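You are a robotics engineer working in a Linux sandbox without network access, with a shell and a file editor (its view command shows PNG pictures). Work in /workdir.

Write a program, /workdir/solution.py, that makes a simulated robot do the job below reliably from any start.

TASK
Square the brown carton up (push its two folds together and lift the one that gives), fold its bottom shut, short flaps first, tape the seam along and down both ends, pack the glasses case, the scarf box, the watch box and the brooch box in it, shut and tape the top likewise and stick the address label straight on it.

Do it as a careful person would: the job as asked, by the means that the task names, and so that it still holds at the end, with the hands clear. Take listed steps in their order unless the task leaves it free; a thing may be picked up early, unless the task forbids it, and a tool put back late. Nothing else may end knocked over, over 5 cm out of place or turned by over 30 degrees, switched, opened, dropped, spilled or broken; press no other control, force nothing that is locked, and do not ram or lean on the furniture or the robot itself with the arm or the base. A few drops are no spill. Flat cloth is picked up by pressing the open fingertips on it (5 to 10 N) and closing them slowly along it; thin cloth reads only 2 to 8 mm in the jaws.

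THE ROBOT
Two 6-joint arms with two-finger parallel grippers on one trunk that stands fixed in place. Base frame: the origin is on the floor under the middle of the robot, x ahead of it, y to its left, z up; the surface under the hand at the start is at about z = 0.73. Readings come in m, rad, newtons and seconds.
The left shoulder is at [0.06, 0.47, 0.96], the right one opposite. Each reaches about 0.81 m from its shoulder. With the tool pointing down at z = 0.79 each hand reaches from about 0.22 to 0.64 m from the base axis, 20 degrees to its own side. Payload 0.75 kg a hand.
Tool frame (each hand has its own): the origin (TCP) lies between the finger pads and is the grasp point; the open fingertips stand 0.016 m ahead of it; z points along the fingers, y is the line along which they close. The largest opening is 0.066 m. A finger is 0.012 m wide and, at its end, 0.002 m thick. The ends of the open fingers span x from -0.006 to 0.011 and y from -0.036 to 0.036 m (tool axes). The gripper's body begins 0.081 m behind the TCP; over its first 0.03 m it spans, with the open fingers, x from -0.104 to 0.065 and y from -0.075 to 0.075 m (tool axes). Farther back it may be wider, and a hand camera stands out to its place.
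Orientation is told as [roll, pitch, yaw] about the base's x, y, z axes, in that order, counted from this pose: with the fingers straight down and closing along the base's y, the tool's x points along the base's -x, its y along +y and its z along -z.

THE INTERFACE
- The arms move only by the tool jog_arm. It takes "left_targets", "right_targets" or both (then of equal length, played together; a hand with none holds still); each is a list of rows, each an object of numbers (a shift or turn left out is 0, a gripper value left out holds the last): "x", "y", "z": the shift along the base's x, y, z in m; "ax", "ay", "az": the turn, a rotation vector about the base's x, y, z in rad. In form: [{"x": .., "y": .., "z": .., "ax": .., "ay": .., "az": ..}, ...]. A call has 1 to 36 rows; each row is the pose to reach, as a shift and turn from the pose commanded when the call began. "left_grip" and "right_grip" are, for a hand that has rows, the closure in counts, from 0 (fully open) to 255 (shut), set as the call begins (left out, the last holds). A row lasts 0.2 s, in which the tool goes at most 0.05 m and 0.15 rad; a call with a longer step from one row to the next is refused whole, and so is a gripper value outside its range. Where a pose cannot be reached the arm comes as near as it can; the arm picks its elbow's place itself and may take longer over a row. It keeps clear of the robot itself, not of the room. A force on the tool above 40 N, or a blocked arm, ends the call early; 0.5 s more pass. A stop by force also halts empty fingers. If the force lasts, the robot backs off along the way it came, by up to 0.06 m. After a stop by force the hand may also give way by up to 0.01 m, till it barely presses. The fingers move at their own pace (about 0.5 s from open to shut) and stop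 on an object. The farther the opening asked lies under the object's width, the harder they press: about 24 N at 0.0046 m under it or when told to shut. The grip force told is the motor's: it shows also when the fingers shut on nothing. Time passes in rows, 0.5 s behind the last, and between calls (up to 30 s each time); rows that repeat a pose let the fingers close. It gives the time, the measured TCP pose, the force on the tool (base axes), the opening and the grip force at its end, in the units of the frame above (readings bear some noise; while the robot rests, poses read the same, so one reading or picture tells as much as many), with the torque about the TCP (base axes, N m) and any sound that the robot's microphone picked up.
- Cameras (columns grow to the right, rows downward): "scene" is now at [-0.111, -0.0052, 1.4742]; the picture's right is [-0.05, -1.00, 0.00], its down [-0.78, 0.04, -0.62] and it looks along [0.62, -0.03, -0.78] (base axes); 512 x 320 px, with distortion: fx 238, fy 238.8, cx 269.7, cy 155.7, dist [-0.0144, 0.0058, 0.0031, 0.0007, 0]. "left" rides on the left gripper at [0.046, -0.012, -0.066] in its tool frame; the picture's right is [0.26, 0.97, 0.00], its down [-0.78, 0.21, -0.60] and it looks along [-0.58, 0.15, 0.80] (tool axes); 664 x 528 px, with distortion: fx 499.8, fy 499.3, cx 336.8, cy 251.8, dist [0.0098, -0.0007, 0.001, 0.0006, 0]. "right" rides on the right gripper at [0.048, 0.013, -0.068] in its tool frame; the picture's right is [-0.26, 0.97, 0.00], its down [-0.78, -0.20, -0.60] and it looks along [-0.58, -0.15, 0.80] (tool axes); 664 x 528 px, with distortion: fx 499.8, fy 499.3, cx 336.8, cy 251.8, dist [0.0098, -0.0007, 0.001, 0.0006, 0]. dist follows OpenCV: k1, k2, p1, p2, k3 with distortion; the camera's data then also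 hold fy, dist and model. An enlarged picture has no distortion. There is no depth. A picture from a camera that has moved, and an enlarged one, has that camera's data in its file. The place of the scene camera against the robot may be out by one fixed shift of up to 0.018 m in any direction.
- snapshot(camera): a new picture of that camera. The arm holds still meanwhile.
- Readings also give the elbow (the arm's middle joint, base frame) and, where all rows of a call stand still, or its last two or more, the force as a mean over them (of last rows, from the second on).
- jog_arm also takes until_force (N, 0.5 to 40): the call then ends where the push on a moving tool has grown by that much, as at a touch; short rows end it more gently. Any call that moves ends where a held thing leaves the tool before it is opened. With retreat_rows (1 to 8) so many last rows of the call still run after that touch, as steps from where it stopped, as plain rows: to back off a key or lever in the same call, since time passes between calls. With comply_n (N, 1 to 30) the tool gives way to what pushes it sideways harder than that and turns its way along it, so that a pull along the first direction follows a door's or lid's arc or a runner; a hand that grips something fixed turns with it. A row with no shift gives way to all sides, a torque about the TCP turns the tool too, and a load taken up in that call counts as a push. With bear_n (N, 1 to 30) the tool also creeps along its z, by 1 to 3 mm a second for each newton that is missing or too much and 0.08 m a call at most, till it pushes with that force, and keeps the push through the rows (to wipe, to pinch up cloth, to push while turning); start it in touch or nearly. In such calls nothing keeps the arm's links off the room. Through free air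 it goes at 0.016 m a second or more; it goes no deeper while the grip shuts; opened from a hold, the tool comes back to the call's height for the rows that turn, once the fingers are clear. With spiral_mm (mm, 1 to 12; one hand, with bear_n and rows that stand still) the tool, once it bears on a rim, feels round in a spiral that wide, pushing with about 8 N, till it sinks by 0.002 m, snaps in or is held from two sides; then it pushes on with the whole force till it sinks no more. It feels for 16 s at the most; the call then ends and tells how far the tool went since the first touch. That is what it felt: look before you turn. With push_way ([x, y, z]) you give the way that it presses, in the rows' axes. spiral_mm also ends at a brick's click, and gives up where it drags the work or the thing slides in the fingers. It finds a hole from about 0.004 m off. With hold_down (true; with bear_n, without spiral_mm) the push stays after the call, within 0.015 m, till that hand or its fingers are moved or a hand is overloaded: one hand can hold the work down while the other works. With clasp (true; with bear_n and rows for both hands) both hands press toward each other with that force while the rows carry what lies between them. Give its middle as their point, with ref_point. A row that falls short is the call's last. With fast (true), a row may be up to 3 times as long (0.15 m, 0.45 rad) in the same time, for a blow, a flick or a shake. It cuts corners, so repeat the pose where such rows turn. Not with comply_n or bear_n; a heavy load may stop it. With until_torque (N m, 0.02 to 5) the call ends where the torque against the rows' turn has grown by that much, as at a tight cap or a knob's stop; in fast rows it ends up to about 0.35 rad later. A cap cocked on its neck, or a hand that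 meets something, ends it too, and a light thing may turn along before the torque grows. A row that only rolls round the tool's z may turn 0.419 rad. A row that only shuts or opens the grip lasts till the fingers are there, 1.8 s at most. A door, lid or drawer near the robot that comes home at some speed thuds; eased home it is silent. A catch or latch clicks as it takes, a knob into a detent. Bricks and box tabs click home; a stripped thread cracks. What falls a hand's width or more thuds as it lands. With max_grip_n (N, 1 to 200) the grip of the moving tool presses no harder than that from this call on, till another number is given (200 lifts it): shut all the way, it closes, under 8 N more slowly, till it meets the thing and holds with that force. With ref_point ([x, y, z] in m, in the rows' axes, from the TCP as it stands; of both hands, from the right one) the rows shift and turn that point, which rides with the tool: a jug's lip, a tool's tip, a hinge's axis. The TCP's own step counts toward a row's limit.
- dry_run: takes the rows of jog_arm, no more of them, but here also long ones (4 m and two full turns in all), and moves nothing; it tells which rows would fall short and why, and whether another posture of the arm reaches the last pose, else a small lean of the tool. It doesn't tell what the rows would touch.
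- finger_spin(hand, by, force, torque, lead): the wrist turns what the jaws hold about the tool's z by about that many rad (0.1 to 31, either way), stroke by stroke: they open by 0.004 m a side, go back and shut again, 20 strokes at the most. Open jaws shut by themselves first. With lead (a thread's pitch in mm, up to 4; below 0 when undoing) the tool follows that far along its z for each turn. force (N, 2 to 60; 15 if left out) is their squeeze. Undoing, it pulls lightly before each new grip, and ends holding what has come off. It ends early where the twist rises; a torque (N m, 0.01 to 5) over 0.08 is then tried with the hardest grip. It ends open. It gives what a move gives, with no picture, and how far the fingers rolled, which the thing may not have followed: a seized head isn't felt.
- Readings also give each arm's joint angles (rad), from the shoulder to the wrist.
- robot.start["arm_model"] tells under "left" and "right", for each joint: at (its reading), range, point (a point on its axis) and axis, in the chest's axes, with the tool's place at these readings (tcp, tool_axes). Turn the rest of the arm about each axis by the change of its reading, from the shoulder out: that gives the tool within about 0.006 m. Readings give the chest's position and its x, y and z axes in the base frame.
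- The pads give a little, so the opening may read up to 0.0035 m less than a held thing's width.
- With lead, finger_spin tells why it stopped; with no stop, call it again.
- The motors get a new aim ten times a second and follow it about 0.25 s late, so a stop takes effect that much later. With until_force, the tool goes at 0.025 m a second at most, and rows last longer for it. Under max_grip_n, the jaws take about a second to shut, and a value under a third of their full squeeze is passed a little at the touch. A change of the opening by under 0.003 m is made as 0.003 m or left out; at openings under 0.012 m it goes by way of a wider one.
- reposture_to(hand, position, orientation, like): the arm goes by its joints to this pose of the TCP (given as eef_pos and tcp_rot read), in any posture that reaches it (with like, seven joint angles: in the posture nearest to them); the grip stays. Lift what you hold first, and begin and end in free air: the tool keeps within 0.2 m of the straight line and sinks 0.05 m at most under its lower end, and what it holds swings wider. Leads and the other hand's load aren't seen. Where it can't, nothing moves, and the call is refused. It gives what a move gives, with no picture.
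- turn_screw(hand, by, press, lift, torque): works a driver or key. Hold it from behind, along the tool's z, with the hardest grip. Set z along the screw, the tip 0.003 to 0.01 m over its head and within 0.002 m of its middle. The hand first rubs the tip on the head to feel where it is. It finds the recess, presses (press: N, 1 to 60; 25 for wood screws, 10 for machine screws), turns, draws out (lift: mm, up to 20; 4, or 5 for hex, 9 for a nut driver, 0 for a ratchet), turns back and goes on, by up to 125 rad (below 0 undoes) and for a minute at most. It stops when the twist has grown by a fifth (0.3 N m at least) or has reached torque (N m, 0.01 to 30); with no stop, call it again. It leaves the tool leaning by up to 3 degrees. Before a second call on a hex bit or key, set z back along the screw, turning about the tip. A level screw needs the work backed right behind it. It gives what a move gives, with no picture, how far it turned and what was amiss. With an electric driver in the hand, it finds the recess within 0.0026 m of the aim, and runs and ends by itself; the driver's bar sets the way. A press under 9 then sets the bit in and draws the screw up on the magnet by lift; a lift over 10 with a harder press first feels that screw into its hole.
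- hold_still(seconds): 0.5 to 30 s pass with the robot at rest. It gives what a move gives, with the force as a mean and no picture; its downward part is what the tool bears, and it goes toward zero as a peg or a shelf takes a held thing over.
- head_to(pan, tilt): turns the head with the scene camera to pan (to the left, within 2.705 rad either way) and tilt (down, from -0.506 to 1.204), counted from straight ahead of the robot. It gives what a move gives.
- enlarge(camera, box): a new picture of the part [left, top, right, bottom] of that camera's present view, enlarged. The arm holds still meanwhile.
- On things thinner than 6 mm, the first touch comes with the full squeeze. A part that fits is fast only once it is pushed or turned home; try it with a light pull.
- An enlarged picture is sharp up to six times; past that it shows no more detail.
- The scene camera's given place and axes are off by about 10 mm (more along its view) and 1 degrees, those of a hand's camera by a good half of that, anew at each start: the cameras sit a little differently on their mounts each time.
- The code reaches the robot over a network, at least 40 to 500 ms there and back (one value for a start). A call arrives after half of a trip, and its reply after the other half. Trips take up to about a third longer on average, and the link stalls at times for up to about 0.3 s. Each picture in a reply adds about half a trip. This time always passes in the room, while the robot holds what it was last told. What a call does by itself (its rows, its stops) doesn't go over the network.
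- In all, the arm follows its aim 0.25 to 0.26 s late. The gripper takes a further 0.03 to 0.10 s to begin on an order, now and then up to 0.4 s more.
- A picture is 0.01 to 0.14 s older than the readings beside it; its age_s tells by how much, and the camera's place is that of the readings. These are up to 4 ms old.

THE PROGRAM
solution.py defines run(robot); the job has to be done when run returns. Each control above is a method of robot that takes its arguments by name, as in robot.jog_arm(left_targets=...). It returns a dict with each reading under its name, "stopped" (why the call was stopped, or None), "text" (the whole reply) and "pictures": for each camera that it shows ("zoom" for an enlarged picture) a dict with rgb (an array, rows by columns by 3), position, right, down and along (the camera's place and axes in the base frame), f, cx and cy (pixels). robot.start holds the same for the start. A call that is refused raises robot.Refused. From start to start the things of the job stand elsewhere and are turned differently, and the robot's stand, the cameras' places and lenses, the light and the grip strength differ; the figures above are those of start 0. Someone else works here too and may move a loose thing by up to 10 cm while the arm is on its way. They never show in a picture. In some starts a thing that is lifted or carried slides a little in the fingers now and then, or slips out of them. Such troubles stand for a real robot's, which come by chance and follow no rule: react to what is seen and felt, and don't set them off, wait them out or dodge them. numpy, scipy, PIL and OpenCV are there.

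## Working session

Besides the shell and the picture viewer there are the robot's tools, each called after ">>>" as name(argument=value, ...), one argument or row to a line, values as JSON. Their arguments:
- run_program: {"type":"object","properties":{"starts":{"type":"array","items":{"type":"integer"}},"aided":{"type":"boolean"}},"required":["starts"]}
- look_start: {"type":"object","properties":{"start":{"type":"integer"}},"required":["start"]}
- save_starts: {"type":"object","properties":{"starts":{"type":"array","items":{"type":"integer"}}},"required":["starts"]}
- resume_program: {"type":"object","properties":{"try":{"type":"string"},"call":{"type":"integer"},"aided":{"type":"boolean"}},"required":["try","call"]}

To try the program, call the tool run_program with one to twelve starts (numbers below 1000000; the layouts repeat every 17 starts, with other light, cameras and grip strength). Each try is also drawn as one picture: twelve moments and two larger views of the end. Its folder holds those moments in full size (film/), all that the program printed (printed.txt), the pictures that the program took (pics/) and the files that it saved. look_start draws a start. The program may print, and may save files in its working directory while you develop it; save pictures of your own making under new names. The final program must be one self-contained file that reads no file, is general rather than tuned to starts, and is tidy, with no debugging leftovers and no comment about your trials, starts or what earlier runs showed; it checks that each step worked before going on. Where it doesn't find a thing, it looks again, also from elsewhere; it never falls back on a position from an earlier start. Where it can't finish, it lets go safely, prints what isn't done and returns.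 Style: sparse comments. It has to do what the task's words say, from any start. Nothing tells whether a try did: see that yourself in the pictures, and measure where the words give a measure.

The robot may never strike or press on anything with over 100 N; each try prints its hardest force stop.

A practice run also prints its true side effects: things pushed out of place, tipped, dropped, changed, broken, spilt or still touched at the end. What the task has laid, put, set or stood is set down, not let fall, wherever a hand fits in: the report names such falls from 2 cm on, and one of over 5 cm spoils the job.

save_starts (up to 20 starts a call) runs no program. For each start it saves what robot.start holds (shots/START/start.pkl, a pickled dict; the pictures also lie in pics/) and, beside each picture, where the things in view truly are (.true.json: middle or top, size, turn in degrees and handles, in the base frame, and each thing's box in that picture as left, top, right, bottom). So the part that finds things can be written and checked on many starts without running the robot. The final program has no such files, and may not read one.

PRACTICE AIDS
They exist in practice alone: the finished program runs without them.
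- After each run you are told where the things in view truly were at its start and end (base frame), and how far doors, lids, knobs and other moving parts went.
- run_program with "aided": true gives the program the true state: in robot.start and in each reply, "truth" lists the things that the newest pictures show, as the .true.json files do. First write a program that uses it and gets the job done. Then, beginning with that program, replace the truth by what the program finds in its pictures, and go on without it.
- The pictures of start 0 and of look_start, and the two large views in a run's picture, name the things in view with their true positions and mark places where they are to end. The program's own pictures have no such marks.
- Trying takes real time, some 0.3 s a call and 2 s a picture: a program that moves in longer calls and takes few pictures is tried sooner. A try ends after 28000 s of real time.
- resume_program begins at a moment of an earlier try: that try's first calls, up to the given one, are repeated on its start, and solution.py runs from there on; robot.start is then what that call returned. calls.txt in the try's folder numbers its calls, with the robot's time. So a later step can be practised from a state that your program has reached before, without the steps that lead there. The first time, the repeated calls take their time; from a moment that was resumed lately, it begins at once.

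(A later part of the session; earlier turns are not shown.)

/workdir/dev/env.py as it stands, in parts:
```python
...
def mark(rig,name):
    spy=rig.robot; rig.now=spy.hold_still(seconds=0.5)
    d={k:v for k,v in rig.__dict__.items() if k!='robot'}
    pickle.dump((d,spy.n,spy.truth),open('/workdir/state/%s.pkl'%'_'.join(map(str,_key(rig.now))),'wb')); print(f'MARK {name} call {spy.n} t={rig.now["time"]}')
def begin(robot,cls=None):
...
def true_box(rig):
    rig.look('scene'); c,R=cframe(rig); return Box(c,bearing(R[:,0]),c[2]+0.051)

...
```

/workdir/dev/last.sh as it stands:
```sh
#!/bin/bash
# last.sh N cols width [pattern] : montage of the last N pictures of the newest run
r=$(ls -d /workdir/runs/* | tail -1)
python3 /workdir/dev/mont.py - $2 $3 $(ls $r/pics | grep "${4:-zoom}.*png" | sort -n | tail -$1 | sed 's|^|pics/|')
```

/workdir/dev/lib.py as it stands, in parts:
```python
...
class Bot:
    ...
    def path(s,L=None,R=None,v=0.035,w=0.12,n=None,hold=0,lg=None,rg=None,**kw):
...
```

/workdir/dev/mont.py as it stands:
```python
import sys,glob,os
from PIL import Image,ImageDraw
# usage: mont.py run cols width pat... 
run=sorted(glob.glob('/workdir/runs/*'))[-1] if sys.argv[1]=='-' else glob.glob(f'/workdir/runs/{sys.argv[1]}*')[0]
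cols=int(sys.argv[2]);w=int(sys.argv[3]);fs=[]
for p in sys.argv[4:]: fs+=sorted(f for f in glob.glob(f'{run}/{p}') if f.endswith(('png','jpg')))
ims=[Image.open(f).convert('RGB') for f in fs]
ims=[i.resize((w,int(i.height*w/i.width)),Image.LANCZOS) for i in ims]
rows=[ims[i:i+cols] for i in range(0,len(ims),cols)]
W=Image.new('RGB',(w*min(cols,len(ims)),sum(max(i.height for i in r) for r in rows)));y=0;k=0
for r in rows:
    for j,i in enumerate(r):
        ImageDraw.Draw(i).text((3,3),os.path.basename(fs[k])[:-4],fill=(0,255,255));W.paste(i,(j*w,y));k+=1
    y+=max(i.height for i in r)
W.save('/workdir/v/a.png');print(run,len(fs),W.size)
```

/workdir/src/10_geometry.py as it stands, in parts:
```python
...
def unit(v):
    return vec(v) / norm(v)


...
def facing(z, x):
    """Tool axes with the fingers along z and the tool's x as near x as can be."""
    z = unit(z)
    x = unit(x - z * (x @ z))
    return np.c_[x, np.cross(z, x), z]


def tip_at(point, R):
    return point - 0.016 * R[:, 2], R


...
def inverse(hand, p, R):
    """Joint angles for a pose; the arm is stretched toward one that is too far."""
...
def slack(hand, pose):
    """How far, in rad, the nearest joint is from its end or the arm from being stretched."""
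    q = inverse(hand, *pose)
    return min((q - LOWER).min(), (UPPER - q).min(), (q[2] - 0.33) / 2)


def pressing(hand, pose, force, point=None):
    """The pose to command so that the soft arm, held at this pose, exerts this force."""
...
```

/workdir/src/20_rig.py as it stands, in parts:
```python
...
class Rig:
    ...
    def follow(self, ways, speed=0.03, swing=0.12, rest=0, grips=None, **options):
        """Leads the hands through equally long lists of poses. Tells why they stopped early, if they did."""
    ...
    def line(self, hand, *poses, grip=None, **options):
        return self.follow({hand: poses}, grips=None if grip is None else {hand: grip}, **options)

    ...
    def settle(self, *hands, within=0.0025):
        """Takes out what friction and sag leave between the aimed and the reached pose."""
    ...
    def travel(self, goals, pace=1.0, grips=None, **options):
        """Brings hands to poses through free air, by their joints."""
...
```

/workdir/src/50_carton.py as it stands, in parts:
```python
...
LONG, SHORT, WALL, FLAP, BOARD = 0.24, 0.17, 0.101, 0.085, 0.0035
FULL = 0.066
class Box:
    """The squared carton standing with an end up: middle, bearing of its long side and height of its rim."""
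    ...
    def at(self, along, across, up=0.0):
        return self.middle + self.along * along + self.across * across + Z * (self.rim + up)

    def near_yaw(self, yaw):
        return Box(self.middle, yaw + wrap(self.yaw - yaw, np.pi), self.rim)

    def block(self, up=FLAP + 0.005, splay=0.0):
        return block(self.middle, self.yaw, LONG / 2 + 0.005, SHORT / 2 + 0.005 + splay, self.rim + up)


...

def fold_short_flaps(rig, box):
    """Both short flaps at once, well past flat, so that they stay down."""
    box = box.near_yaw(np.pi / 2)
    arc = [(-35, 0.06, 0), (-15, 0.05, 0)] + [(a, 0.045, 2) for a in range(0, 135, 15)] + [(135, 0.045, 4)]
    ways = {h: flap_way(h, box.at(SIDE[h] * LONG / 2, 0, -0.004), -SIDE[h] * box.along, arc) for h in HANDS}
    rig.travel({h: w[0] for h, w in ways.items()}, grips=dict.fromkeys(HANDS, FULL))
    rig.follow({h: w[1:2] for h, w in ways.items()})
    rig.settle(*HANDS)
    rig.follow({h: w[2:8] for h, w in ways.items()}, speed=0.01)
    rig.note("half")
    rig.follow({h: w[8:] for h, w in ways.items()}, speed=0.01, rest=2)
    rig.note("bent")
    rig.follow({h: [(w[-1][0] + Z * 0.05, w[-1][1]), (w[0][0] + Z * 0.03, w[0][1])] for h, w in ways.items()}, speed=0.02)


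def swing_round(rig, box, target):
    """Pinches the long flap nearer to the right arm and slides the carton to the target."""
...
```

```bash
cd /workdir; python3 dev/mont.py 003 3 530 'pics/*zoom.png' 'pics/0[0-9][1-9]*right.png'; cp v/a.png v/b.png; python3 dev/mont.py 017 3 530 'pics/*zoom.png'
```

```text
/workdir/runs/003_start1 5 (1590, 752)
/workdir/runs/017_start1 8 (1590, 993)
```

View /workdir/v/b.png

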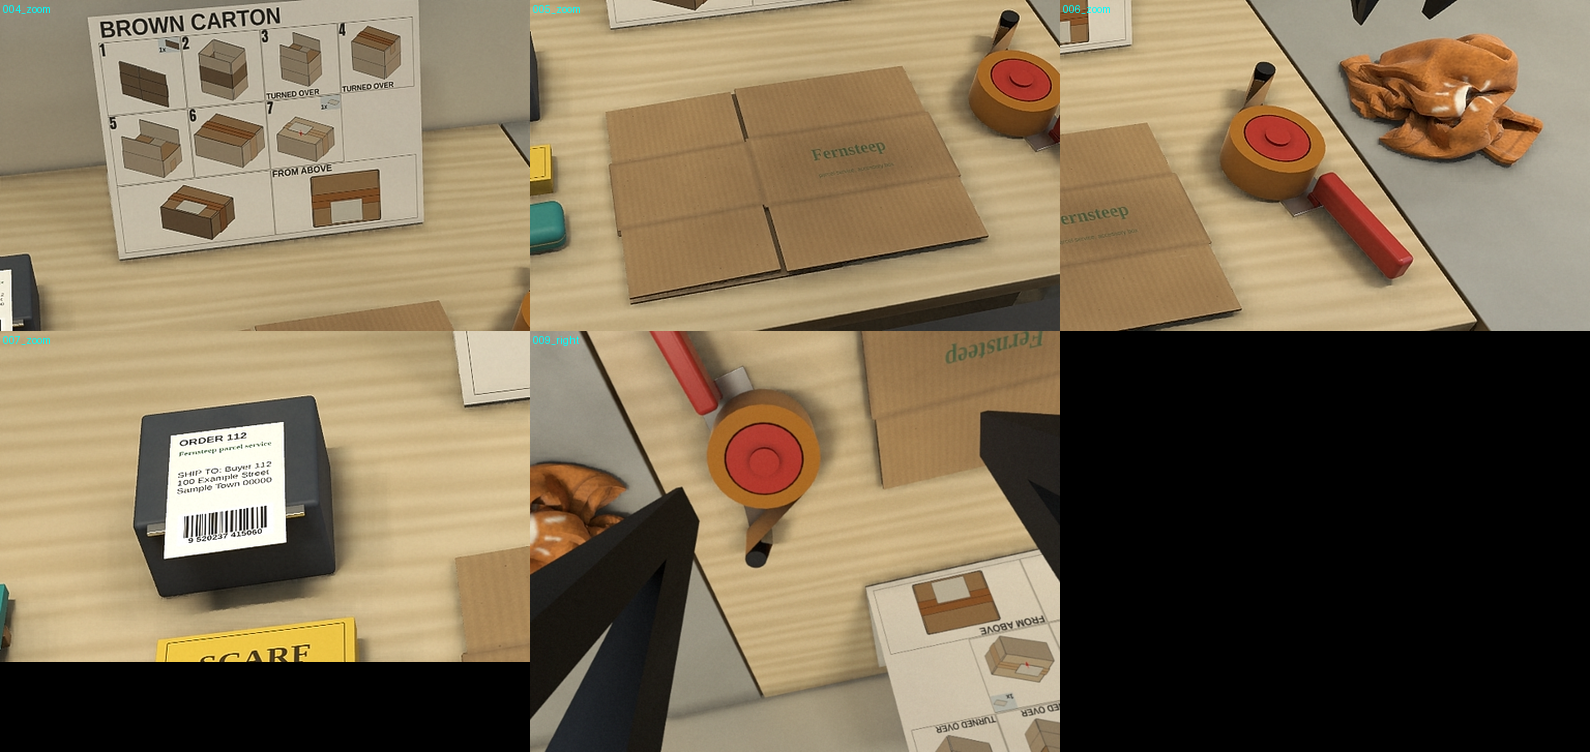

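View /workdir/v/a.png

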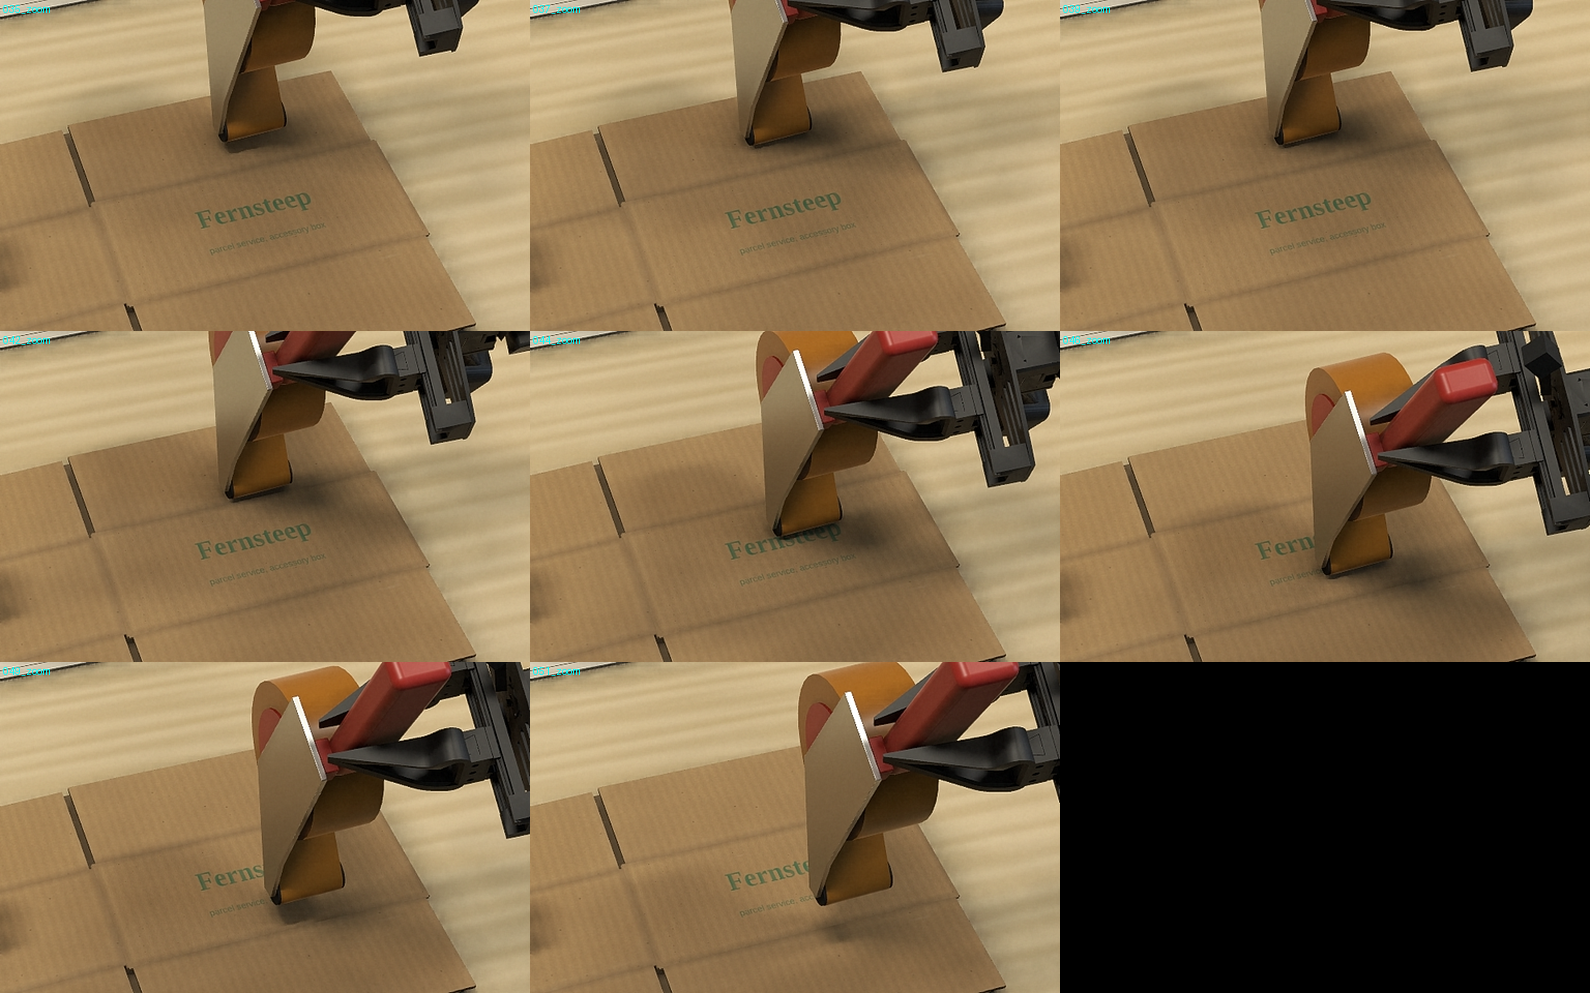

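```bash
cd /workdir; python3 - <<'E'
import json
t=json.load(open('shots/1/pics/000_scene.true.json'))
L=t if isinstance(t,list) else t.get('things',t)
for x in L:
    if any(k in x['name'] for k in ('gun','label','inside','goal')): print(x)
E
grep -n "gun" dev/lib.py | head; sed -n 1,40p runs/017_start1/printed.txt | cut -c1-220
```

```text
{'name': 'brown carton inside', 'top': [0.392, -0.145, 0.818], 'size': [0.228, 0.158], 'yaw': -90.0}
{'name': 'address label', 'centre': [0.6, 0.115, 0.805], 'size': [0.076, 0.114, 0.0], 'yaw': -90.0, 'tilt': 0, 'foot_top_z': [0.804, 0.806], 'box': [192, 79, 214, 97]}
{'name': 'red tape gun', 'centre': [0.451, -0.566, 0.759], 'size': [0.307, 0.125, 0.058], 'yaw': 10.0, 'tilt': 0, 'foot_top_z': [0.73, 0.788], 'handles': [[0.362, -0.599, 0.759]], 'box': [369, 72, 426, 143]}
177:def gunpose(b):
178:    g=b.truth['red tape gun']; p,M=b.pose('right'); c=A(g['centre']); hd=A(g['handles'][0])
state 27.9 1.9
[-0.1941 -0.0045  0.0254] [-0.707  14.3315 -5.6188]
   >> stopped in row 2 (left hand): touch
   above roller [ 0.504 -0.333  0.772] alpha 66.0 w [ 0. -1.  0.] F [-4. -0. -3.] 0.0206
   >> stopped in row 1 (right hand): touch
   touch roller [ 0.512 -0.335  0.757] alpha 65.0 w [ 0.01 -1.    0.  ] F [-0.  0.  1.] 0.0206
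   press roller [ 0.513 -0.336  0.757] alpha 65.0 w [-0.   -1.    0.01] F [ 0. -1.  1.] 0.0206
   roll roller [ 0.487 -0.334  0.757] alpha 62.0 w [ 0.   -1.    0.01] F [ 5. -1.  2.] 0.0206
   roll roller [ 0.446 -0.334  0.757] alpha 63.0 w [ 0.   -1.    0.01] F [ 4. -0.  0.] 0.0206
   roll roller [ 0.408 -0.335  0.757] alpha 62.0 w [-0.01 -1.    0.02] F [ 4. -0.  0.] 0.0206
   lift roller [ 0.388 -0.334  0.785] alpha 66.0 w [-0.01 -1.    0.02] F [-0.  0. -7.] 0.0206
   lift roller [ 0.365 -0.332  0.811] alpha 65.0 w [-0.   -1.    0.01] F [ 5. -0. -6.] 0.0206
['red tape gun']
```

```bash
cd /workdir; sed -n 170,200p dev/lib.py; cat runs/016_start1/printed.txt | cut -c1-200 | head -30; python3 dev/mont.py 016 4 400 'pics/*zoom.png' 'pics/0[0-9][1-9]*right.png'
```

```text
    for i in range(6):
        d=np.zeros(6); d[i]=1e-5; p2,R2,_,_=fk(h,q+d); J[:,i]=np.r_[p2-p,logr(R2@R.T)]/1e-5
    return J
KJ=A(62,220,200,20,40,15)
def loaded(h,p,R,f,pt=None):
    q=ik(h,p,R); t=np.zeros(3) if pt is None else np.cross(A(pt)-p,f)
    return fk(h,q+jac(h,q).T@np.r_[f,t]/KJ)[:2]
def gunpose(b):
    g=b.truth['red tape gun']; p,M=b.pose('right'); c=A(g['centre']); hd=A(g['handles'][0])
    d=unit(M.T@(c-hd)); G0=np.diag([-1.,1,-1]); a0=np.arctan2(0.017,0.0934)
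    G=ry(np.arctan2(d[2],-d[0]))@G0@rz(np.arcsin(d[1])-a0)
    return M.T@(hd-p)+G@A(0.228,-0.043,0),G
def cframe(b):
    """carton centre and axes (to left wall, to back wall, to top) from the newest truth"""
    T={k.replace('brown carton','').strip():v for k,v in b.fresh.items() if k.startswith('brown carton')}
    M={'':(0,-.0867,0),'back wall':(0,.0867,0),'left wall':(.1218,0,0),'right wall':(-.1218,0,0)}
    a=[];w=[]
    for k,v in M.items():
        if k in T: a.append(v); w.append(T[k]['centre'])
    for s,m in (('front',(0,-.0867,.051)),('back',(0,.0867,.051)),('left',(.1218,0,.047)),('right',(-.1218,0,.047))):
        for e,g in (('top',1),('bottom',-1)):
            k=f'{s} {e} flap'
            if k in T: a.append((m[0],m[1],m[2]*g)); w.append(T[k]['pivot'])
    a=A(a);w=A(w); R=Ro.align_vectors(w-w.mean(0),a-a.mean(0))[0].as_matrix()
    return w.mean(0)-R@a.mean(0),R
def cshow(b,tag=''):
    c,R=cframe(b); o=[]
    for n in ('left wall','left bottom','right bottom','front bottom','back bottom','left top','right top','front top','back top'):
        t=b.fresh.get('brown carton '+n+('' if 'wall' in n else ' flap')); o.append('%.0f'%t['now'] if t else '?')
    print(f'   {tag} c={c.round(3)} long={R[:,0].round(2)} up={R[:,2].round(2)} wall {o[0]} B',*o[1:5],'T',*o[5:]); return c,R
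def chk(h,W,tag=''):
   >> stopped in row 2 (right hand): touch
[5] touch r p=[ 0.397 -0.593 0.748] e=[0 0 0] er=[0 0 0] F=[-1 1 4] w=0.0557
[7] grip r p=[ 0.396 -0.592 0.748] e=[-1 1 -3] er=[0 0 0] F=[ 2 -1 -1] w=0.0211
33.0
   gun [0.451, -0.567, 0.759] 11.0 0 [-0.0584  0.0158 -0.0105] [ 0.0341 -0.0025 -0.0109]
[11] lift r p=[ 0.391 -0.59  0.839] e=[ -6  3 -12] er=[1 2 0] F=[ 0 1 -8] w=0.0206
   gun [0.45, -0.561, 0.837] 11.0 13 [-0.0633  0.0188  0.0013] [ 0.0277  0.0005 -0.0174]
[14] rolled r p=[ 0.361 -0.301 0.969] e=[ 1 -1 -1] er=[-2 3 -0] F=[ 0 -1 -2] w=0.0206
   gun [0.439, -0.314, 0.997] 8.0 84 [-0.0766  0.0321 -0.0134] [ 0.0141  0.0077 -0.0295]
[18] pitched r p=[ 0.36 -0.301 0.98 ] e=[ 1 -1 -9] er=[-2 4 0] F=[-1 -0 -8] w=0.0206
   gun [0.425, -0.311, 0.947] 23.0 100 [-0.059   0.0427 -0.0093] [ 0.0295  0.0162 -0.0319]
/workdir/runs/016_start1 7 (1600, 568)
```

View /workdir/v/a.png

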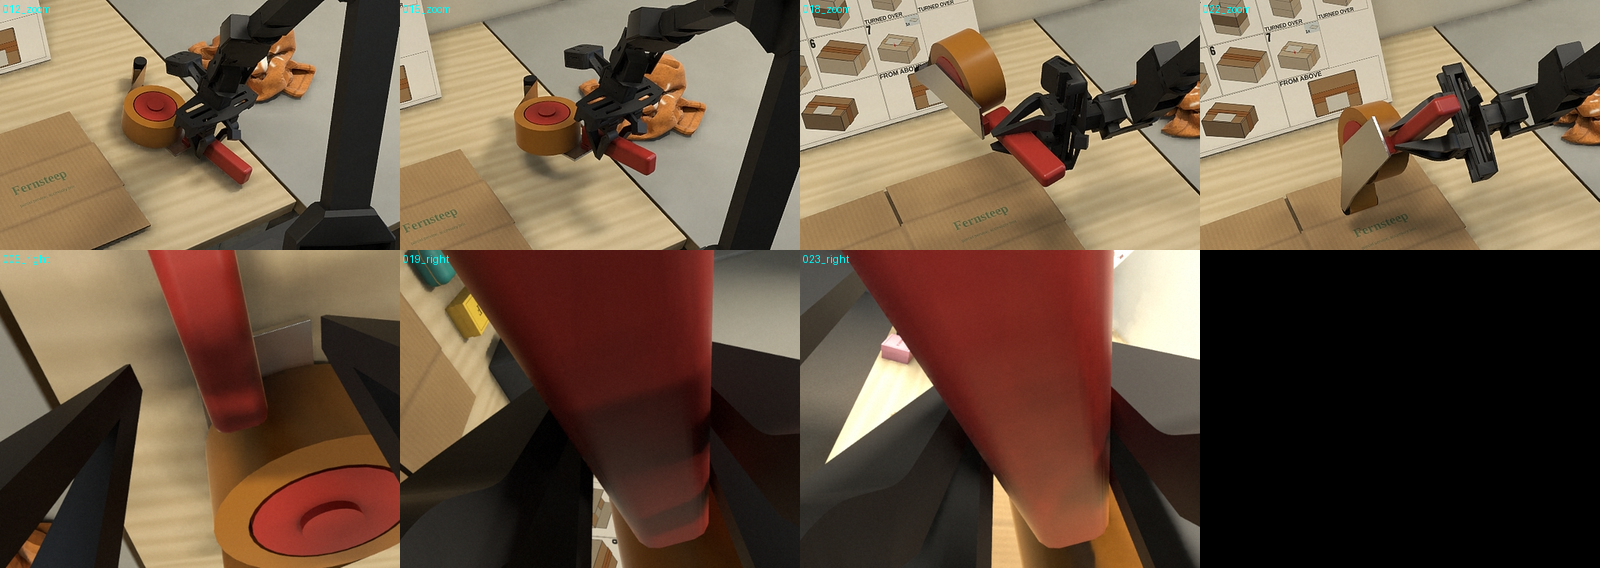

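```bash
cd /workdir; python3 - <<'E'
s=open('src/50_carton.py').read()
s=s.replace('''    rig.note("half")
    rig.follow({h: w[8:] for h, w in ways.items()}, speed=0.01, rest=2)
    rig.note("bent")
''','''    rig.follow({h: w[8:] for h, w in ways.items()}, speed=0.01, rest=2)
    rig.note("bent")
    rig.robot.hold_still(seconds=12)
''')
s+='''

def on_seam(box, along, across=0.0, up=0.0, force=0 * Z):
    """The open left hand with its fingertips astride the seam."""
    way = unit(box.along - box.across)
    R = facing(way * np.sin(rad(38)) - Z * np.cos(rad(38)), way)
    point = box.at(along, across, BOARD + 0.004 + up)
    return pressing("left", tip_at(point, R), force, point)


def fold_long_flaps(rig, box, along):
    """Each hand folds a flap; the left one ends up holding both."""
    R = facing(box.across * np.sin(rad(28)) - Z * np.cos(rad(28)), box.across)

    def arc(side, angle, radius):
        a = rad(angle)
        return side * (SHORT / 2 - radius * np.sin(a) + BOARD * np.cos(a)), radius * np.cos(a) + BOARD * np.sin(a)

    def right(angle, radius=0.058, press=0.0, above=0.0):
        across, up = arc(-1, angle, radius)
        point = box.at(along + 0.09, across - 0.006 * np.cos(rad(angle)), up + 0.003 + above)
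        return pressing("right", tip_at(point, R), -Z * press, point)

    def left(angle, radius=0.068):
        across, up = arc(1, angle, radius)
        return on_seam(box, along, across + 0.026, up - BOARD)

    rig.travel({"left": left(-30), "right": right(-35)}, grips={"left": FULL, "right": 0.04})
    rig.settle(*HANDS)
    rig.follow({"left": [left(a) for a in (-15, 0, 15, 30, 45, 55, 65, 72, 78)],
                "right": [right(a) for a in (-15, 0, 20, 40, 55, 70, 80, 90)] + [right(90, press=4)]}, speed=0.012)
    rig.note("folded")
    rig.line("left", on_seam(box, along, 0.02, 0.008), on_seam(box, along, 0, 0.004), on_seam(box, along, force=-Z * 6), speed=0.01, rest=1)
    rig.note("astride")
    rig.line("right", right(90, above=0.02), right(90, -0.02, above=0.06))
    rig.note("held")
'''
open('src/50_carton.py','w').write(s)
E
cat > dev/step.py <<'E'
from env import *
def run(robot):
    rig=begin(robot); rig.verbose=0
    box=true_box(rig); rig.blocks['carton']=box.block()
    fold_short_flaps(rig,box); rig.note('shorts'); mark(rig,'shorts')
    box=true_box(rig).near_yaw(-np.pi/2); rig.verbose=1
    swing_round(rig,box,Box((.42,-.15),rad(-12),box.rim)); mark(rig,'swung')
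    box=true_box(rig).near_yaw(0); rig.blocks['carton']=box.block()
    fold_long_flaps(rig,box,-0.025); mark(rig,'held')
E
cat > /tmp/t.py <<'E'
import sys; sys.path.insert(0,'/workdir/dev')
from env import *
box=Box((.42,-.15),rad(-12),.917)
for s in (-0.09,-0.025,0.05):
  for a in ((0,0),(0.14,0.06)): print(s,a,slack('left',on_seam(box,s,*a)),inverse('left',*on_seam(box,s,*a)))
E
python3 /tmp/t.py
```

```text
-0.09 (0, 0) 0.1954055578344045 [ 1.184  0.681  1.094 -0.176  0.72  -2.859]
-0.09 (0.14, 0.06) -0.0860467012329642 [ 0.996  0.249  1.596 -0.001  0.633 -3.14 ]
-0.025 (0, 0) 0.035720681237995766 [ 1.089  0.873  0.739 -0.076  0.87  -3.018]
-0.025 (0.14, 0.06) 0.05746117117314187 [0.897 0.41  1.352 0.091 0.721 2.997]
0.05 (0, 0) -0.08689216471328987 [ 0.995  1.161  0.196 -0.     1.122 -3.141]
0.05 (0.14, 0.06) 0.15386052963399566 [0.807 0.649 0.949 0.148 0.894 2.9  ]
```

```bash
cd /workdir; sed -i 's/R = facing(way \* np.sin(rad(38)) - Z \* np.cos(rad(38)), way)/R = facing(way * np.sin(rad(42)) - Z * np.cos(rad(42)), -way)/' src/50_carton.py; python3 /tmp/t.py
```

```text
-0.09 (0, 0) 0.4304443221051635 [ 1.188  0.646  1.191 -0.232  0.594  0.338]
-0.09 (0.14, 0.06) 0.36732625957693954 [ 0.996  0.222  1.669 -0.001  0.517  0.002]
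-0.025 (0, 0) 0.2772516090587801 [ 1.091  0.813  0.885 -0.098  0.716  0.146]
-0.025 (0.14, 0.06) 0.45134530071604984 [ 0.895  0.377  1.436  0.118  0.601 -0.172]
0.05 (0, 0) -0.06710374344207873 [ 0.995  1.172  0.196 -0.001  1.041  0.001]
0.05 (0.14, 0.06) 0.3678273233966668 [ 0.803  0.601  1.066  0.186  0.76  -0.279]
```

>>> resume_program(
  try="027_start1",
  call=71,
  aided=true,
)

```text
start 1: the program ran to its end; ended at 250 s after 39 calls; force stops 0; side effects: carton back bottom is still touched; picture: runs/028_start1/film.png
truly, at the start (base frame, m): brown carton middle [0.437, -0.145, 0.732], turned -90.0 degrees; glasses case middle [0.403, 0.105, 0.748], turned -89.0 degrees; brown carton inside top [0.392, -0.145, 0.818], turned -90.0 degrees; scarf box middle [0.487, 0.105, 0.745], turned -92.0 degrees; watch box middle [0.303, 0.233, 0.75], turned -132.0 degrees; brooch box middle [0.282, 0.145, 0.744], turned -100.0 degrees; address label middle [0.6, 0.115, 0.805], turned -90.0 degrees; brown carton back bottom flap middle [0.343, -0.315, 0.742], turned to 0.0 degrees (shut 90.0, open 0.0); brown carton back wall middle [0.437, -0.315, 0.742], turned to 178.0 degrees (shut 90.0, open 0.0); brown carton front bottom flap middle [0.343, -0.145, 0.732], turned to 0.0 degrees (shut 90.0, open 0.0); brown carton left bottom flap middle [0.347, -0.11, 0.739], turned to 0.0 degrees (shut 90.0, open 0.0); brown carton left wall middle [0.437, -0.11, 0.739], turned to 2.0 degrees (shut 90.0, open 0.0); brown carton back top flap middle [0.531, -0.315, 0.742], turned to 0.0 degrees (shut 90.0, open 0.0); brown carton front top flap middle [0.531, -0.145, 0.732], turned to 0.0 degrees (shut 90.0, open 0.0); brown carton left top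 flap middle [0.527, -0.11, 0.739], turned to 0.0 degrees (shut 90.0, open 0.0); red tape gun middle [0.451, -0.566, 0.759], turned 10.0 degrees
truly, at the end (base frame, m): brown carton middle [0.495, -0.27, 0.866], turned 17.0 degrees; glasses case middle [0.403, 0.105, 0.748], turned -89.0 degrees; brown carton inside top [0.47, -0.187, 0.911], turned 17.0 degrees; scarf box middle [0.487, 0.105, 0.745], turned -92.0 degrees; watch box middle [0.303, 0.233, 0.75], turned -132.0 degrees; brooch box middle [0.282, 0.145, 0.744], turned -100.0 degrees; address label middle [0.6, 0.115, 0.805], turned -90.0 degrees; brown carton back bottom flap middle [0.448, -0.112, 0.959], turned to 11.7 degrees (shut 90.0, open 0.0); brown carton front bottom flap middle [0.495, -0.269, 0.96], turned to 1.3 degrees (shut 90.0, open 0.0); brown carton left bottom flap middle [0.395, -0.209, 0.919], turned to 82.1 degrees (shut 90.0, open 0.0); brown carton back wall middle [0.446, -0.103, 0.866], turned to 90.4 degrees (shut 90.0, open 0.0); brown carton right bottom flap middle [0.546, -0.164, 0.921], turned to 79.7 degrees (shut 90.0, open 0.0); brown carton left wall middle [0.354, -0.221, 0.866], turned to 89.6 degrees (shut 90.0, open 0.0); brown carton right wall middle [0.587, -0.151, 0.866], turned to 89.6 degrees (shut 90.0, open 0.0); brown carton back top flap middle [0.446, -0.102, 0.773], turned to -1.4 degrees (shut 90.0, open 0.0); brown carton front top flap middle [0.494, -0.265, 0.773], turned to 5.7 degrees (shut 90.0, open 0.0)
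truly, parts that move: brown carton back bottom flap turns from 90 (shut) to 0 (open) degrees: 0 at the start, 0 to 17.1 on the way, 11.7 at the end; brown carton back wall turns from 90 (shut) to 0 (open) degrees: 178 at the start, 45 to 178 on the way, 90.4 at the end; brown carton front bottom flap turns from 90 (shut) to 0 (open) degrees: 0 at the start, -1.6 to 11.5 on the way, 1.3 at the end; brown carton left bottom flap turns from 90 (shut) to 0 (open) degrees: 0 at the start, 0 to 135.3 on the way, 82.1 at the end; brown carton left wall turns from 90 (shut) to 0 (open) degrees: 2 at the start, 2 to 135 on the way, 89.6 at the end; brown carton back top flap turns from 90 (shut) to 0 (open) degrees: 0 at the start, -1.4 to 0.6 on the way, -1.4 at the end; brown carton front top flap turns from 90 (shut) to 0 (open) degrees: 0 at the start, -0.1 to 15.6 on the way, 5.7 at the end; brown carton left top flap turns from 90 (shut) to 0 (open) degrees: 0 at the start, 0 to 0 on the way, 0 at the end
resumed, mismatch 0.3
bent: c=[ 0.419 -0.155  0.866] long=[ 0.01  1.   -0.  ] up=[-0.  0. -1.] wall 90 B 129 126 0 0 T 0 0 ? ?
shorts: c=[ 0.419 -0.142  0.866] long=[-0.  1.  0.] up=[ 0.  0. -1.] wall 90 B 82 79 0 0 T 0 0 ? ?
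MARK shorts call 85 t=204.0
pinched: c=[ 0.419 -0.142  0.866] long=[-0.  1. -0.] up=[-0. -0. -1.] wall 90 B 82 79 0 0 T 0 0 1 ?
[90] l p=[0.425 0.039 0.976] e=[-1 -2 -5] er=[1 1 0] F=[ 4 -1 -0] w=0.0659
[90] r p=[ 0.331 -0.143 0.979] e=[-1 -0 -3] er=[-1 1 -0] F=[0 1 4] w=0.0024
swung: c=[ 0.42  -0.154  0.87 ] long=[-0.98  0.21 -0.01] up=[-0.   -0.03 -1.  ] wall 88 B 82 79 -2 0 T ? ? -0 1
[93] l p=[0.425 0.039 0.977] e=[-1 -2 -4] er=[1 1 0] F=[ 3 -2 -1] w=0.0659
[93] r p=[ 0.402 -0.234 0.985] e=[ 0 0 -1] er=[-0 0 1] F=[-4 -3 -3] w=0.0023
MARK swung call 96 t=224.5
folded: c=[ 0.465 -0.165  0.866] long=[-0.98 -0.22 -0.  ] up=[ 0. -0. -1.] wall 90 B 82 80 12 17 T ? 0 5 ?
[105] l p=[ 0.422 -0.085 1.009] e=[22 14 59] er=[-4 -3 3] F=[-10 26 20] w=0.065
[105] r p=[ 0.51 -0.261 0.952] e=[ 36 -53 22] er=[-0 -4 -6] F=[ 4 -20 18] w=0.039
   [106]>> stopped in row 4 (right hand): the arm was blocked (hand on something outside); the commanded pose is now the measured one
astride: c=[ 0.465 -0.177  0.865] long=[-0.96 -0.28 -0.  ] up=[-0.01  0.02 -1.  ] wall 90 B 83 80 6 17 T ? 0 16 ?
[107] l p=[ 0.421 -0.103 1.008] e=[-0 -3 24] er=[-2 -2 -0] F=[ 3 -4 4] w=0.0659
[107] r p=[ 0.516 -0.276 0.949] e=[ 42 -68 19] er=[-1 -4 -7] F=[-0 -2 -2] w=0.0402
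held: c=[ 0.47  -0.186  0.866] long=[-0.96 -0.28 -0.  ] up=[-0.  0. -1.] wall 90 B 82 80 1 12 T ? ? 6 -1
[109] l p=[ 0.423 -0.102 1.009] e=[ 2 -1 25] er=[-2 -2 0] F=[ 3 -5 4] w=0.0658
[109] r p=[ 0.504 -0.343 1.016] e=[ 43 -61 18] er=[-1 -4 -6] F=[ 5 1 -0] w=0.0403
MARK held call 110 t=249.8
```

```bash
cd /workdir; dev/last.sh 6 3 500
```

```text
/workdir/runs/028_start1 6 (1500, 624)
```

View /workdir/v/a.png

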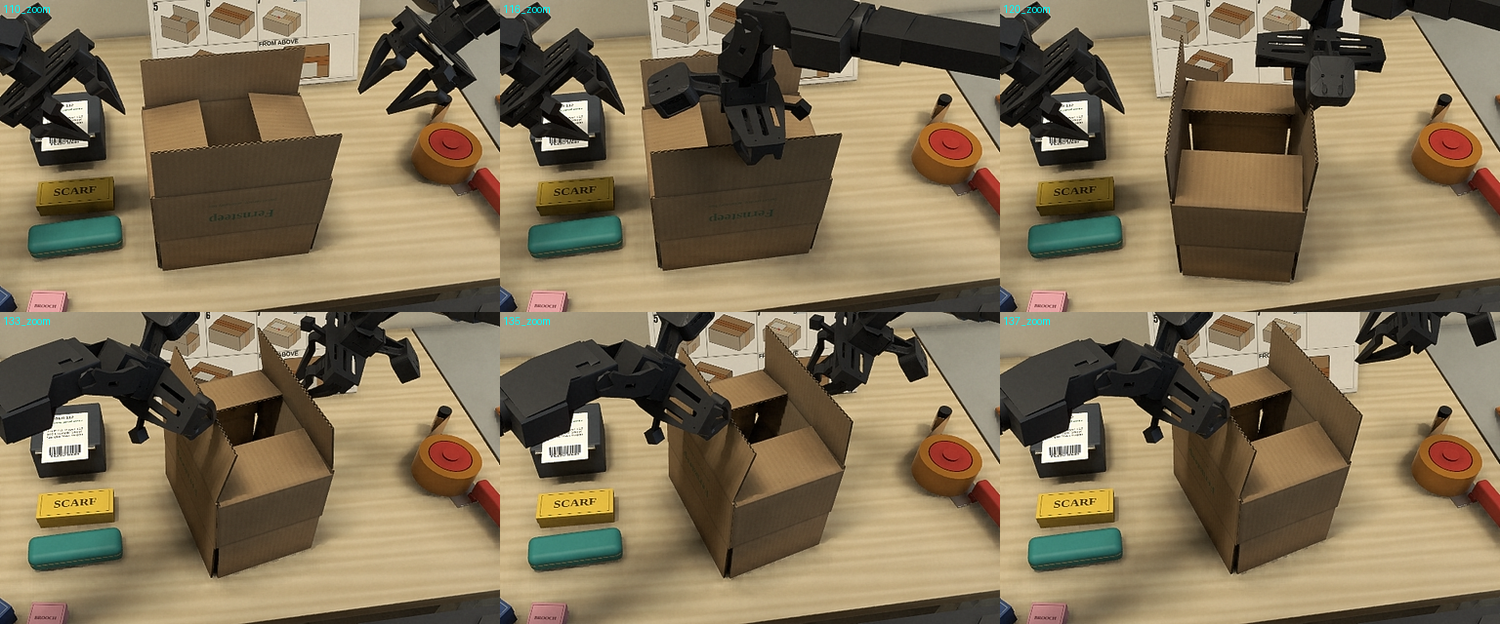

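```bash
cd /workdir
python3 - <<'E'
s=open('src/50_carton.py').read()
s=s.replace("def fold_short_flaps(rig, box):","def fold_short_flaps(rig, box, seconds=30):")
s=s.replace("[(135, 0.045, 4)]","[(140, 0.045, 5)]").replace("hold_still(seconds=12)","hold_still(seconds=seconds)")
s=s.replace('''    R = facing(box.across * np.sin(rad(28)) - Z * np.cos(rad(28)), box.across)''','''    R = facing(box.across * np.sin(rad(35)) - Z * np.cos(rad(35)), box.across)''')
s=s.replace("def right(angle, radius=0.058,","def right(angle, radius=0.04,").replace("box.at(along + 0.09, across","box.at(along, across").replace('''grips={"left": FULL, "right": 0.04})
    rig.settle(*HANDS)
    rig.follow({"left": [left(a)''','''grips=dict.fromkeys(HANDS, FULL))
    rig.settle(*HANDS)
    rig.follow({"left": [left(a)''')
open('src/50_carton.py','w').write(s)
E
cat > dev/step.py <<'E'
from env import *
def run(robot):
    rig=begin(robot); rig.verbose=1
    for k in range(3):
        box=true_box(rig); rig.blocks['carton']=box.block()
        fold_short_flaps(rig,box); rig.verbose=0; rig.note('shorts'); mark(rig,'shorts')
    box=true_box(rig).near_yaw(-np.pi/2)
    swing_round(rig,box,Box((.42,-.15),rad(-12),box.rim)); mark(rig,'swung'); rig.verbose=1
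    box=true_box(rig).near_yaw(0); rig.blocks['carton']=box.block()
    fold_long_flaps(rig,box,-0.025); mark(rig,'held')
E
```

```text
(no output)
```

>>> resume_program(
  try="027_start1",
  call=71,
  aided=true,
)

```text
start 1: the program ran to its end; ended at 366 s after 65 calls; force stops 0; side effects: carton back bottom is still touched; picture: runs/029_start1/film.png
truly, at the start (base frame, m): brown carton middle [0.437, -0.145, 0.732], turned -90.0 degrees; glasses case middle [0.403, 0.105, 0.748], turned -89.0 degrees; brown carton inside top [0.392, -0.145, 0.818], turned -90.0 degrees; scarf box middle [0.487, 0.105, 0.745], turned -92.0 degrees; watch box middle [0.303, 0.233, 0.75], turned -132.0 degrees; brooch box middle [0.282, 0.145, 0.744], turned -100.0 degrees; address label middle [0.6, 0.115, 0.805], turned -90.0 degrees; brown carton back bottom flap middle [0.343, -0.315, 0.742], turned to 0.0 degrees (shut 90.0, open 0.0); brown carton back wall middle [0.437, -0.315, 0.742], turned to 178.0 degrees (shut 90.0, open 0.0); brown carton front bottom flap middle [0.343, -0.145, 0.732], turned to 0.0 degrees (shut 90.0, open 0.0); brown carton left bottom flap middle [0.347, -0.11, 0.739], turned to 0.0 degrees (shut 90.0, open 0.0); brown carton left wall middle [0.437, -0.11, 0.739], turned to 2.0 degrees (shut 90.0, open 0.0); brown carton back top flap middle [0.531, -0.315, 0.742], turned to 0.0 degrees (shut 90.0, open 0.0); brown carton front top flap middle [0.531, -0.145, 0.732], turned to 0.0 degrees (shut 90.0, open 0.0); brown carton left top flap middle [0.527, -0.11, 0.739], turned to 0.0 degrees (shut 90.0, open 0.0); red tape gun middle [0.451, -0.566, 0.759], turned 10.0 degrees
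truly, at the end (base frame, m): brown carton middle [0.423, -0.215, 0.866], turned -14.0 degrees; glasses case middle [0.403, 0.105, 0.748], turned -89.0 degrees; scarf box middle [0.487, 0.105, 0.745], turned -92.0 degrees; watch box middle [0.303, 0.233, 0.75], turned -132.0 degrees; brooch box middle [0.282, 0.145, 0.744], turned -100.0 degrees; address label middle [0.6, 0.115, 0.805], turned -90.0 degrees; brown carton left bottom flap middle [0.366, -0.109, 0.913], turned to 89.7 degrees (shut 90.0, open 0.0); brown carton back bottom flap middle [0.449, -0.087, 0.919], turned to 86.8 degrees (shut 90.0, open 0.0); brown carton front bottom flap middle [0.423, -0.214, 0.96], turned to 1.5 degrees (shut 90.0, open 0.0); brown carton left wall middle [0.323, -0.1, 0.866], turned to 92.1 degrees (shut 90.0, open 0.0); brown carton right bottom flap middle [0.517, -0.151, 0.913], turned to 90.2 degrees (shut 90.0, open 0.0); brown carton back wall middle [0.46, -0.045, 0.866], turned to 87.9 degrees (shut 90.0, open 0.0); brown carton right wall middle [0.559, -0.16, 0.866], turned to 92.1 degrees (shut 90.0, open 0.0); brown carton left top flap middle [0.323, -0.1, 0.777], turned to -0.0 degrees (shut 90.0, open 0.0); brown carton front top flap middle [0.424, -0.213, 0.773], turned to 3.0 degrees (shut 90.0, open 0.0); brown carton back top flap middle [0.46, -0.046, 0.773], turned to 0.5 degrees (shut 90.0, open 0.0)
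truly, parts that move: brown carton back bottom flap turns from 90 (shut) to 0 (open) degrees: 0 at the start, 0 to 86.8 on the way, 86.8 at the end; brown carton back wall turns from 90 (shut) to 0 (open) degrees: 178 at the start, 87.9 to 178 on the way, 87.9 at the end; brown carton front bottom flap turns from 90 (shut) to 0 (open) degrees: 0 at the start, -2.6 to 1.7 on the way, 1.5 at the end; brown carton left bottom flap turns from 90 (shut) to 0 (open) degrees: 0 at the start, 0 to 147.9 on the way, 89.7 at the end; brown carton left wall turns from 90 (shut) to 0 (open) degrees: 2 at the start, 2 to 92.1 on the way, 92.1 at the end; brown carton back top flap turns from 90 (shut) to 0 (open) degrees: 0 at the start, 0 to 1.9 on the way, 0.5 at the end; brown carton front top flap turns from 90 (shut) to 0 (open) degrees: 0 at the start, -0.6 to 3.5 on the way, 3 at the end; brown carton left top flap turns from 90 (shut) to 0 (open) degrees: 0 at the start, 0 to 0 on the way, -0 at the end
resumed, mismatch 0.3
bent: c=[ 0.419 -0.157  0.866] long=[ 0.01  1.   -0.  ] up=[-0. -0. -1.] wall 90 B 140 134 0 0 T 0 0 4 ?
[79] l p=[ 0.428 -0.027 0.87 ] e=[ -7 -14 12] er=[-1 -1 -1] F=[-2 -1 6] w=0.066
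[79] r p=[ 0.421 -0.279 0.875] e=[-2 12 11] er=[ 1 -1 0] F=[2 5 3] w=0.066
shorts: c=[ 0.419 -0.137  0.866] long=[ 0.02  1.   -0.  ] up=[-0. -0. -1.] wall 90 B 88 86 0 0 T -0 0 1 ?
MARK shorts call 83 t=219.5
bent: c=[ 0.42  -0.137  0.866] long=[ 0.02  1.   -0.  ] up=[-0. -0. -1.] wall 90 B 147 144 0 0 T -0 0 1 ?
shorts: c=[ 0.418 -0.123  0.866] long=[ 0.02  1.   -0.  ] up=[-0.  0. -1.] wall 90 B 90 90 0 0 T -0 0 ? ?
MARK shorts call 94 t=265.7
bent: c=[ 0.419 -0.123  0.866] long=[ 0.02  1.   -0.  ] up=[ 0. -0. -1.] wall 90 B 137 140 0 0 T -0 0 ? ?
shorts: c=[ 0.418 -0.111  0.866] long=[ 0.03  1.   -0.  ] up=[-0.  0. -1.] wall 90 B 90 90 0 0 T -0 0 ? ?
MARK shorts call 108 t=315.7
pinched: c=[ 0.419 -0.111  0.867] long=[0.03 1.   0.  ] up=[-0.  0. -1.] wall 90 B 90 90 0 0 T -0 0 1 ?
swung: c=[ 0.422 -0.154  0.87 ] long=[-0.98  0.21 -0.  ] up=[-0.   -0.03 -1.  ] wall 88 B 90 90 -2 0 T ? ? 1 0
MARK swung call 122 t=340.0
folded: c=[ 0.445 -0.123  0.866] long=[-0.97  0.23  0.  ] up=[ 0.  0. -1.] wall 88 B 90 90 2 49 T ? ? -1 2
[131] l p=[ 0.417 -0.088 0.967] e=[15 11 16] er=[-1 -1 1] F=[-2 9 2] w=0.066
[131] r p=[ 0.388 -0.214 0.932] e=[ 4 -6 2] er=[ 0 0 -1] F=[-1 -4 1] w=0.066
astride: c=[ 0.448 -0.124  0.866] long=[-0.97  0.24  0.  ] up=[-0. -0. -1.] wall 90 B 90 90 2 86 T -0 ? 0 ?
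[133] l p=[ 0.411 -0.129 0.939] e=[22 10 25] er=[-2 -3 1] F=[3 0 5] w=0.066
[133] r p=[ 0.388 -0.214 0.931] e=[ 4 -6 1] er=[ 0 0 -1] F=[-1 -2 1] w=0.066
held: c=[ 0.442 -0.13   0.866] long=[-0.97  0.24  0.  ] up=[ 0.  0. -1.] wall 92 B 90 90 2 86 T -0 ? 3 ?
[135] l p=[ 0.4  -0.135 0.939] e=[11 3 24] er=[-2 -2 0] F=[2 0 5] w=0.066
[135] r p=[ 0.378 -0.263 0.995] e=[ 4 1 -2] er=[ 0 0 -0] F=[4 2 0] w=0.066
MARK held call 136 t=366.2
```

```bash
cd /workdir; dev/last.sh 3 3 500
```

```text
/workdir/runs/029_start1 3 (1500, 312)
```

View /workdir/v/a.png

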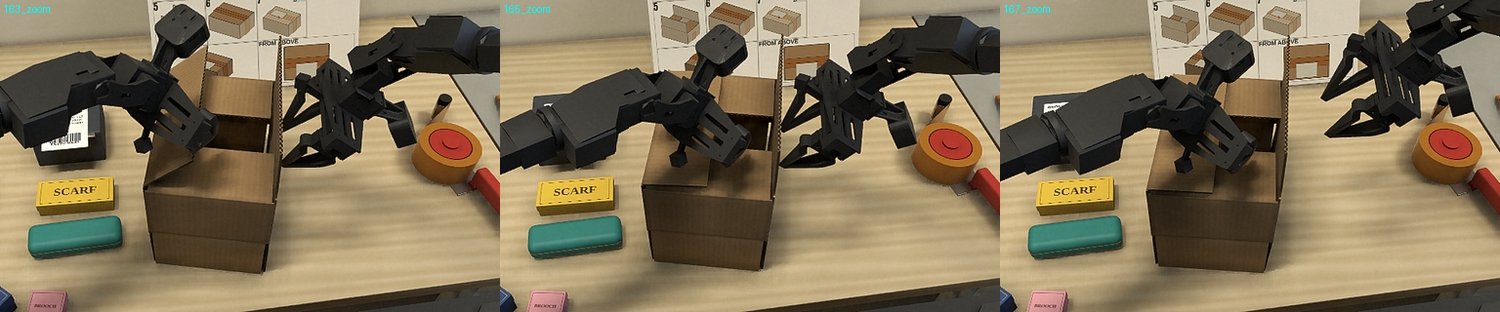

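```bash
cd /workdir
python3 - <<'E'
s=open('src/50_carton.py').read()
a=s.index('def fold_long_flaps')
s=s[:a]+'''def fold_long_flaps(rig, box, along):
    """Each hand folds a flap; the left one ends up holding both."""
    R = facing(box.across * np.sin(rad(35)) - Z * np.cos(rad(35)), box.across)

    def right(inward, up, push=2.5, press=0.0):
        point = box.at(along, inward - SHORT / 2 - 0.008, up + 0.003)
        return pressing("right", tip_at(point, R), box.across * push - Z * press, point)

    def left(inward, up, push=2.5, press=0.0):
        return on_seam(box, along, SHORT / 2 + 0.031 - inward, up - BOARD, -box.across * push - Z * press)

    start = [(0, 0.06), (0.02, 0.06), (0.04, 0.056), (0.055, 0.046)]
    rig.travel({"left": left(-0.03, 0.06, 0), "right": right(-0.03, 0.06, 0)}, grips=dict.fromkeys(HANDS, FULL))
    rig.settle(*HANDS)
    rig.follow({"left": [left(*s) for s in start], "right": [right(*s) for s in start]}, speed=0.012)
    rig.note("half")
    rig.follow({"left": [left(0.063, 0.03, 2, 1), left(0.068, 0.018, 1, 2), left(0.07, 0.016, 1, 2)],
                "right": [right(0.056, 0.028, 2, 2), right(0.048, 0.012, 1, 3), right(0.044, BOARD, 0, 5)]}, speed=0.012)
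    rig.note("folded")
    rig.line("left", on_seam(box, along, 0.02, 0.008, -box.across * 2), on_seam(box, along, 0, 0.004, -box.across * 2),
             on_seam(box, along, force=-Z * 7), speed=0.01, rest=1)
    rig.note("astride")
    rig.line("right", right(0.04, 0.03, 0), right(-0.03, 0.08, 0))
    rig.note("held")
'''
open('src/50_carton.py','w').write(s)
E
cat > dev/step.py <<'E'
from env import *
def run(robot):
    rig=begin(robot); rig.verbose=1
    box=true_box(rig).near_yaw(0); rig.blocks['carton']=box.block()
    fold_long_flaps(rig,box,-0.025); mark(rig,'held')
E
```

```text
(no output)
```

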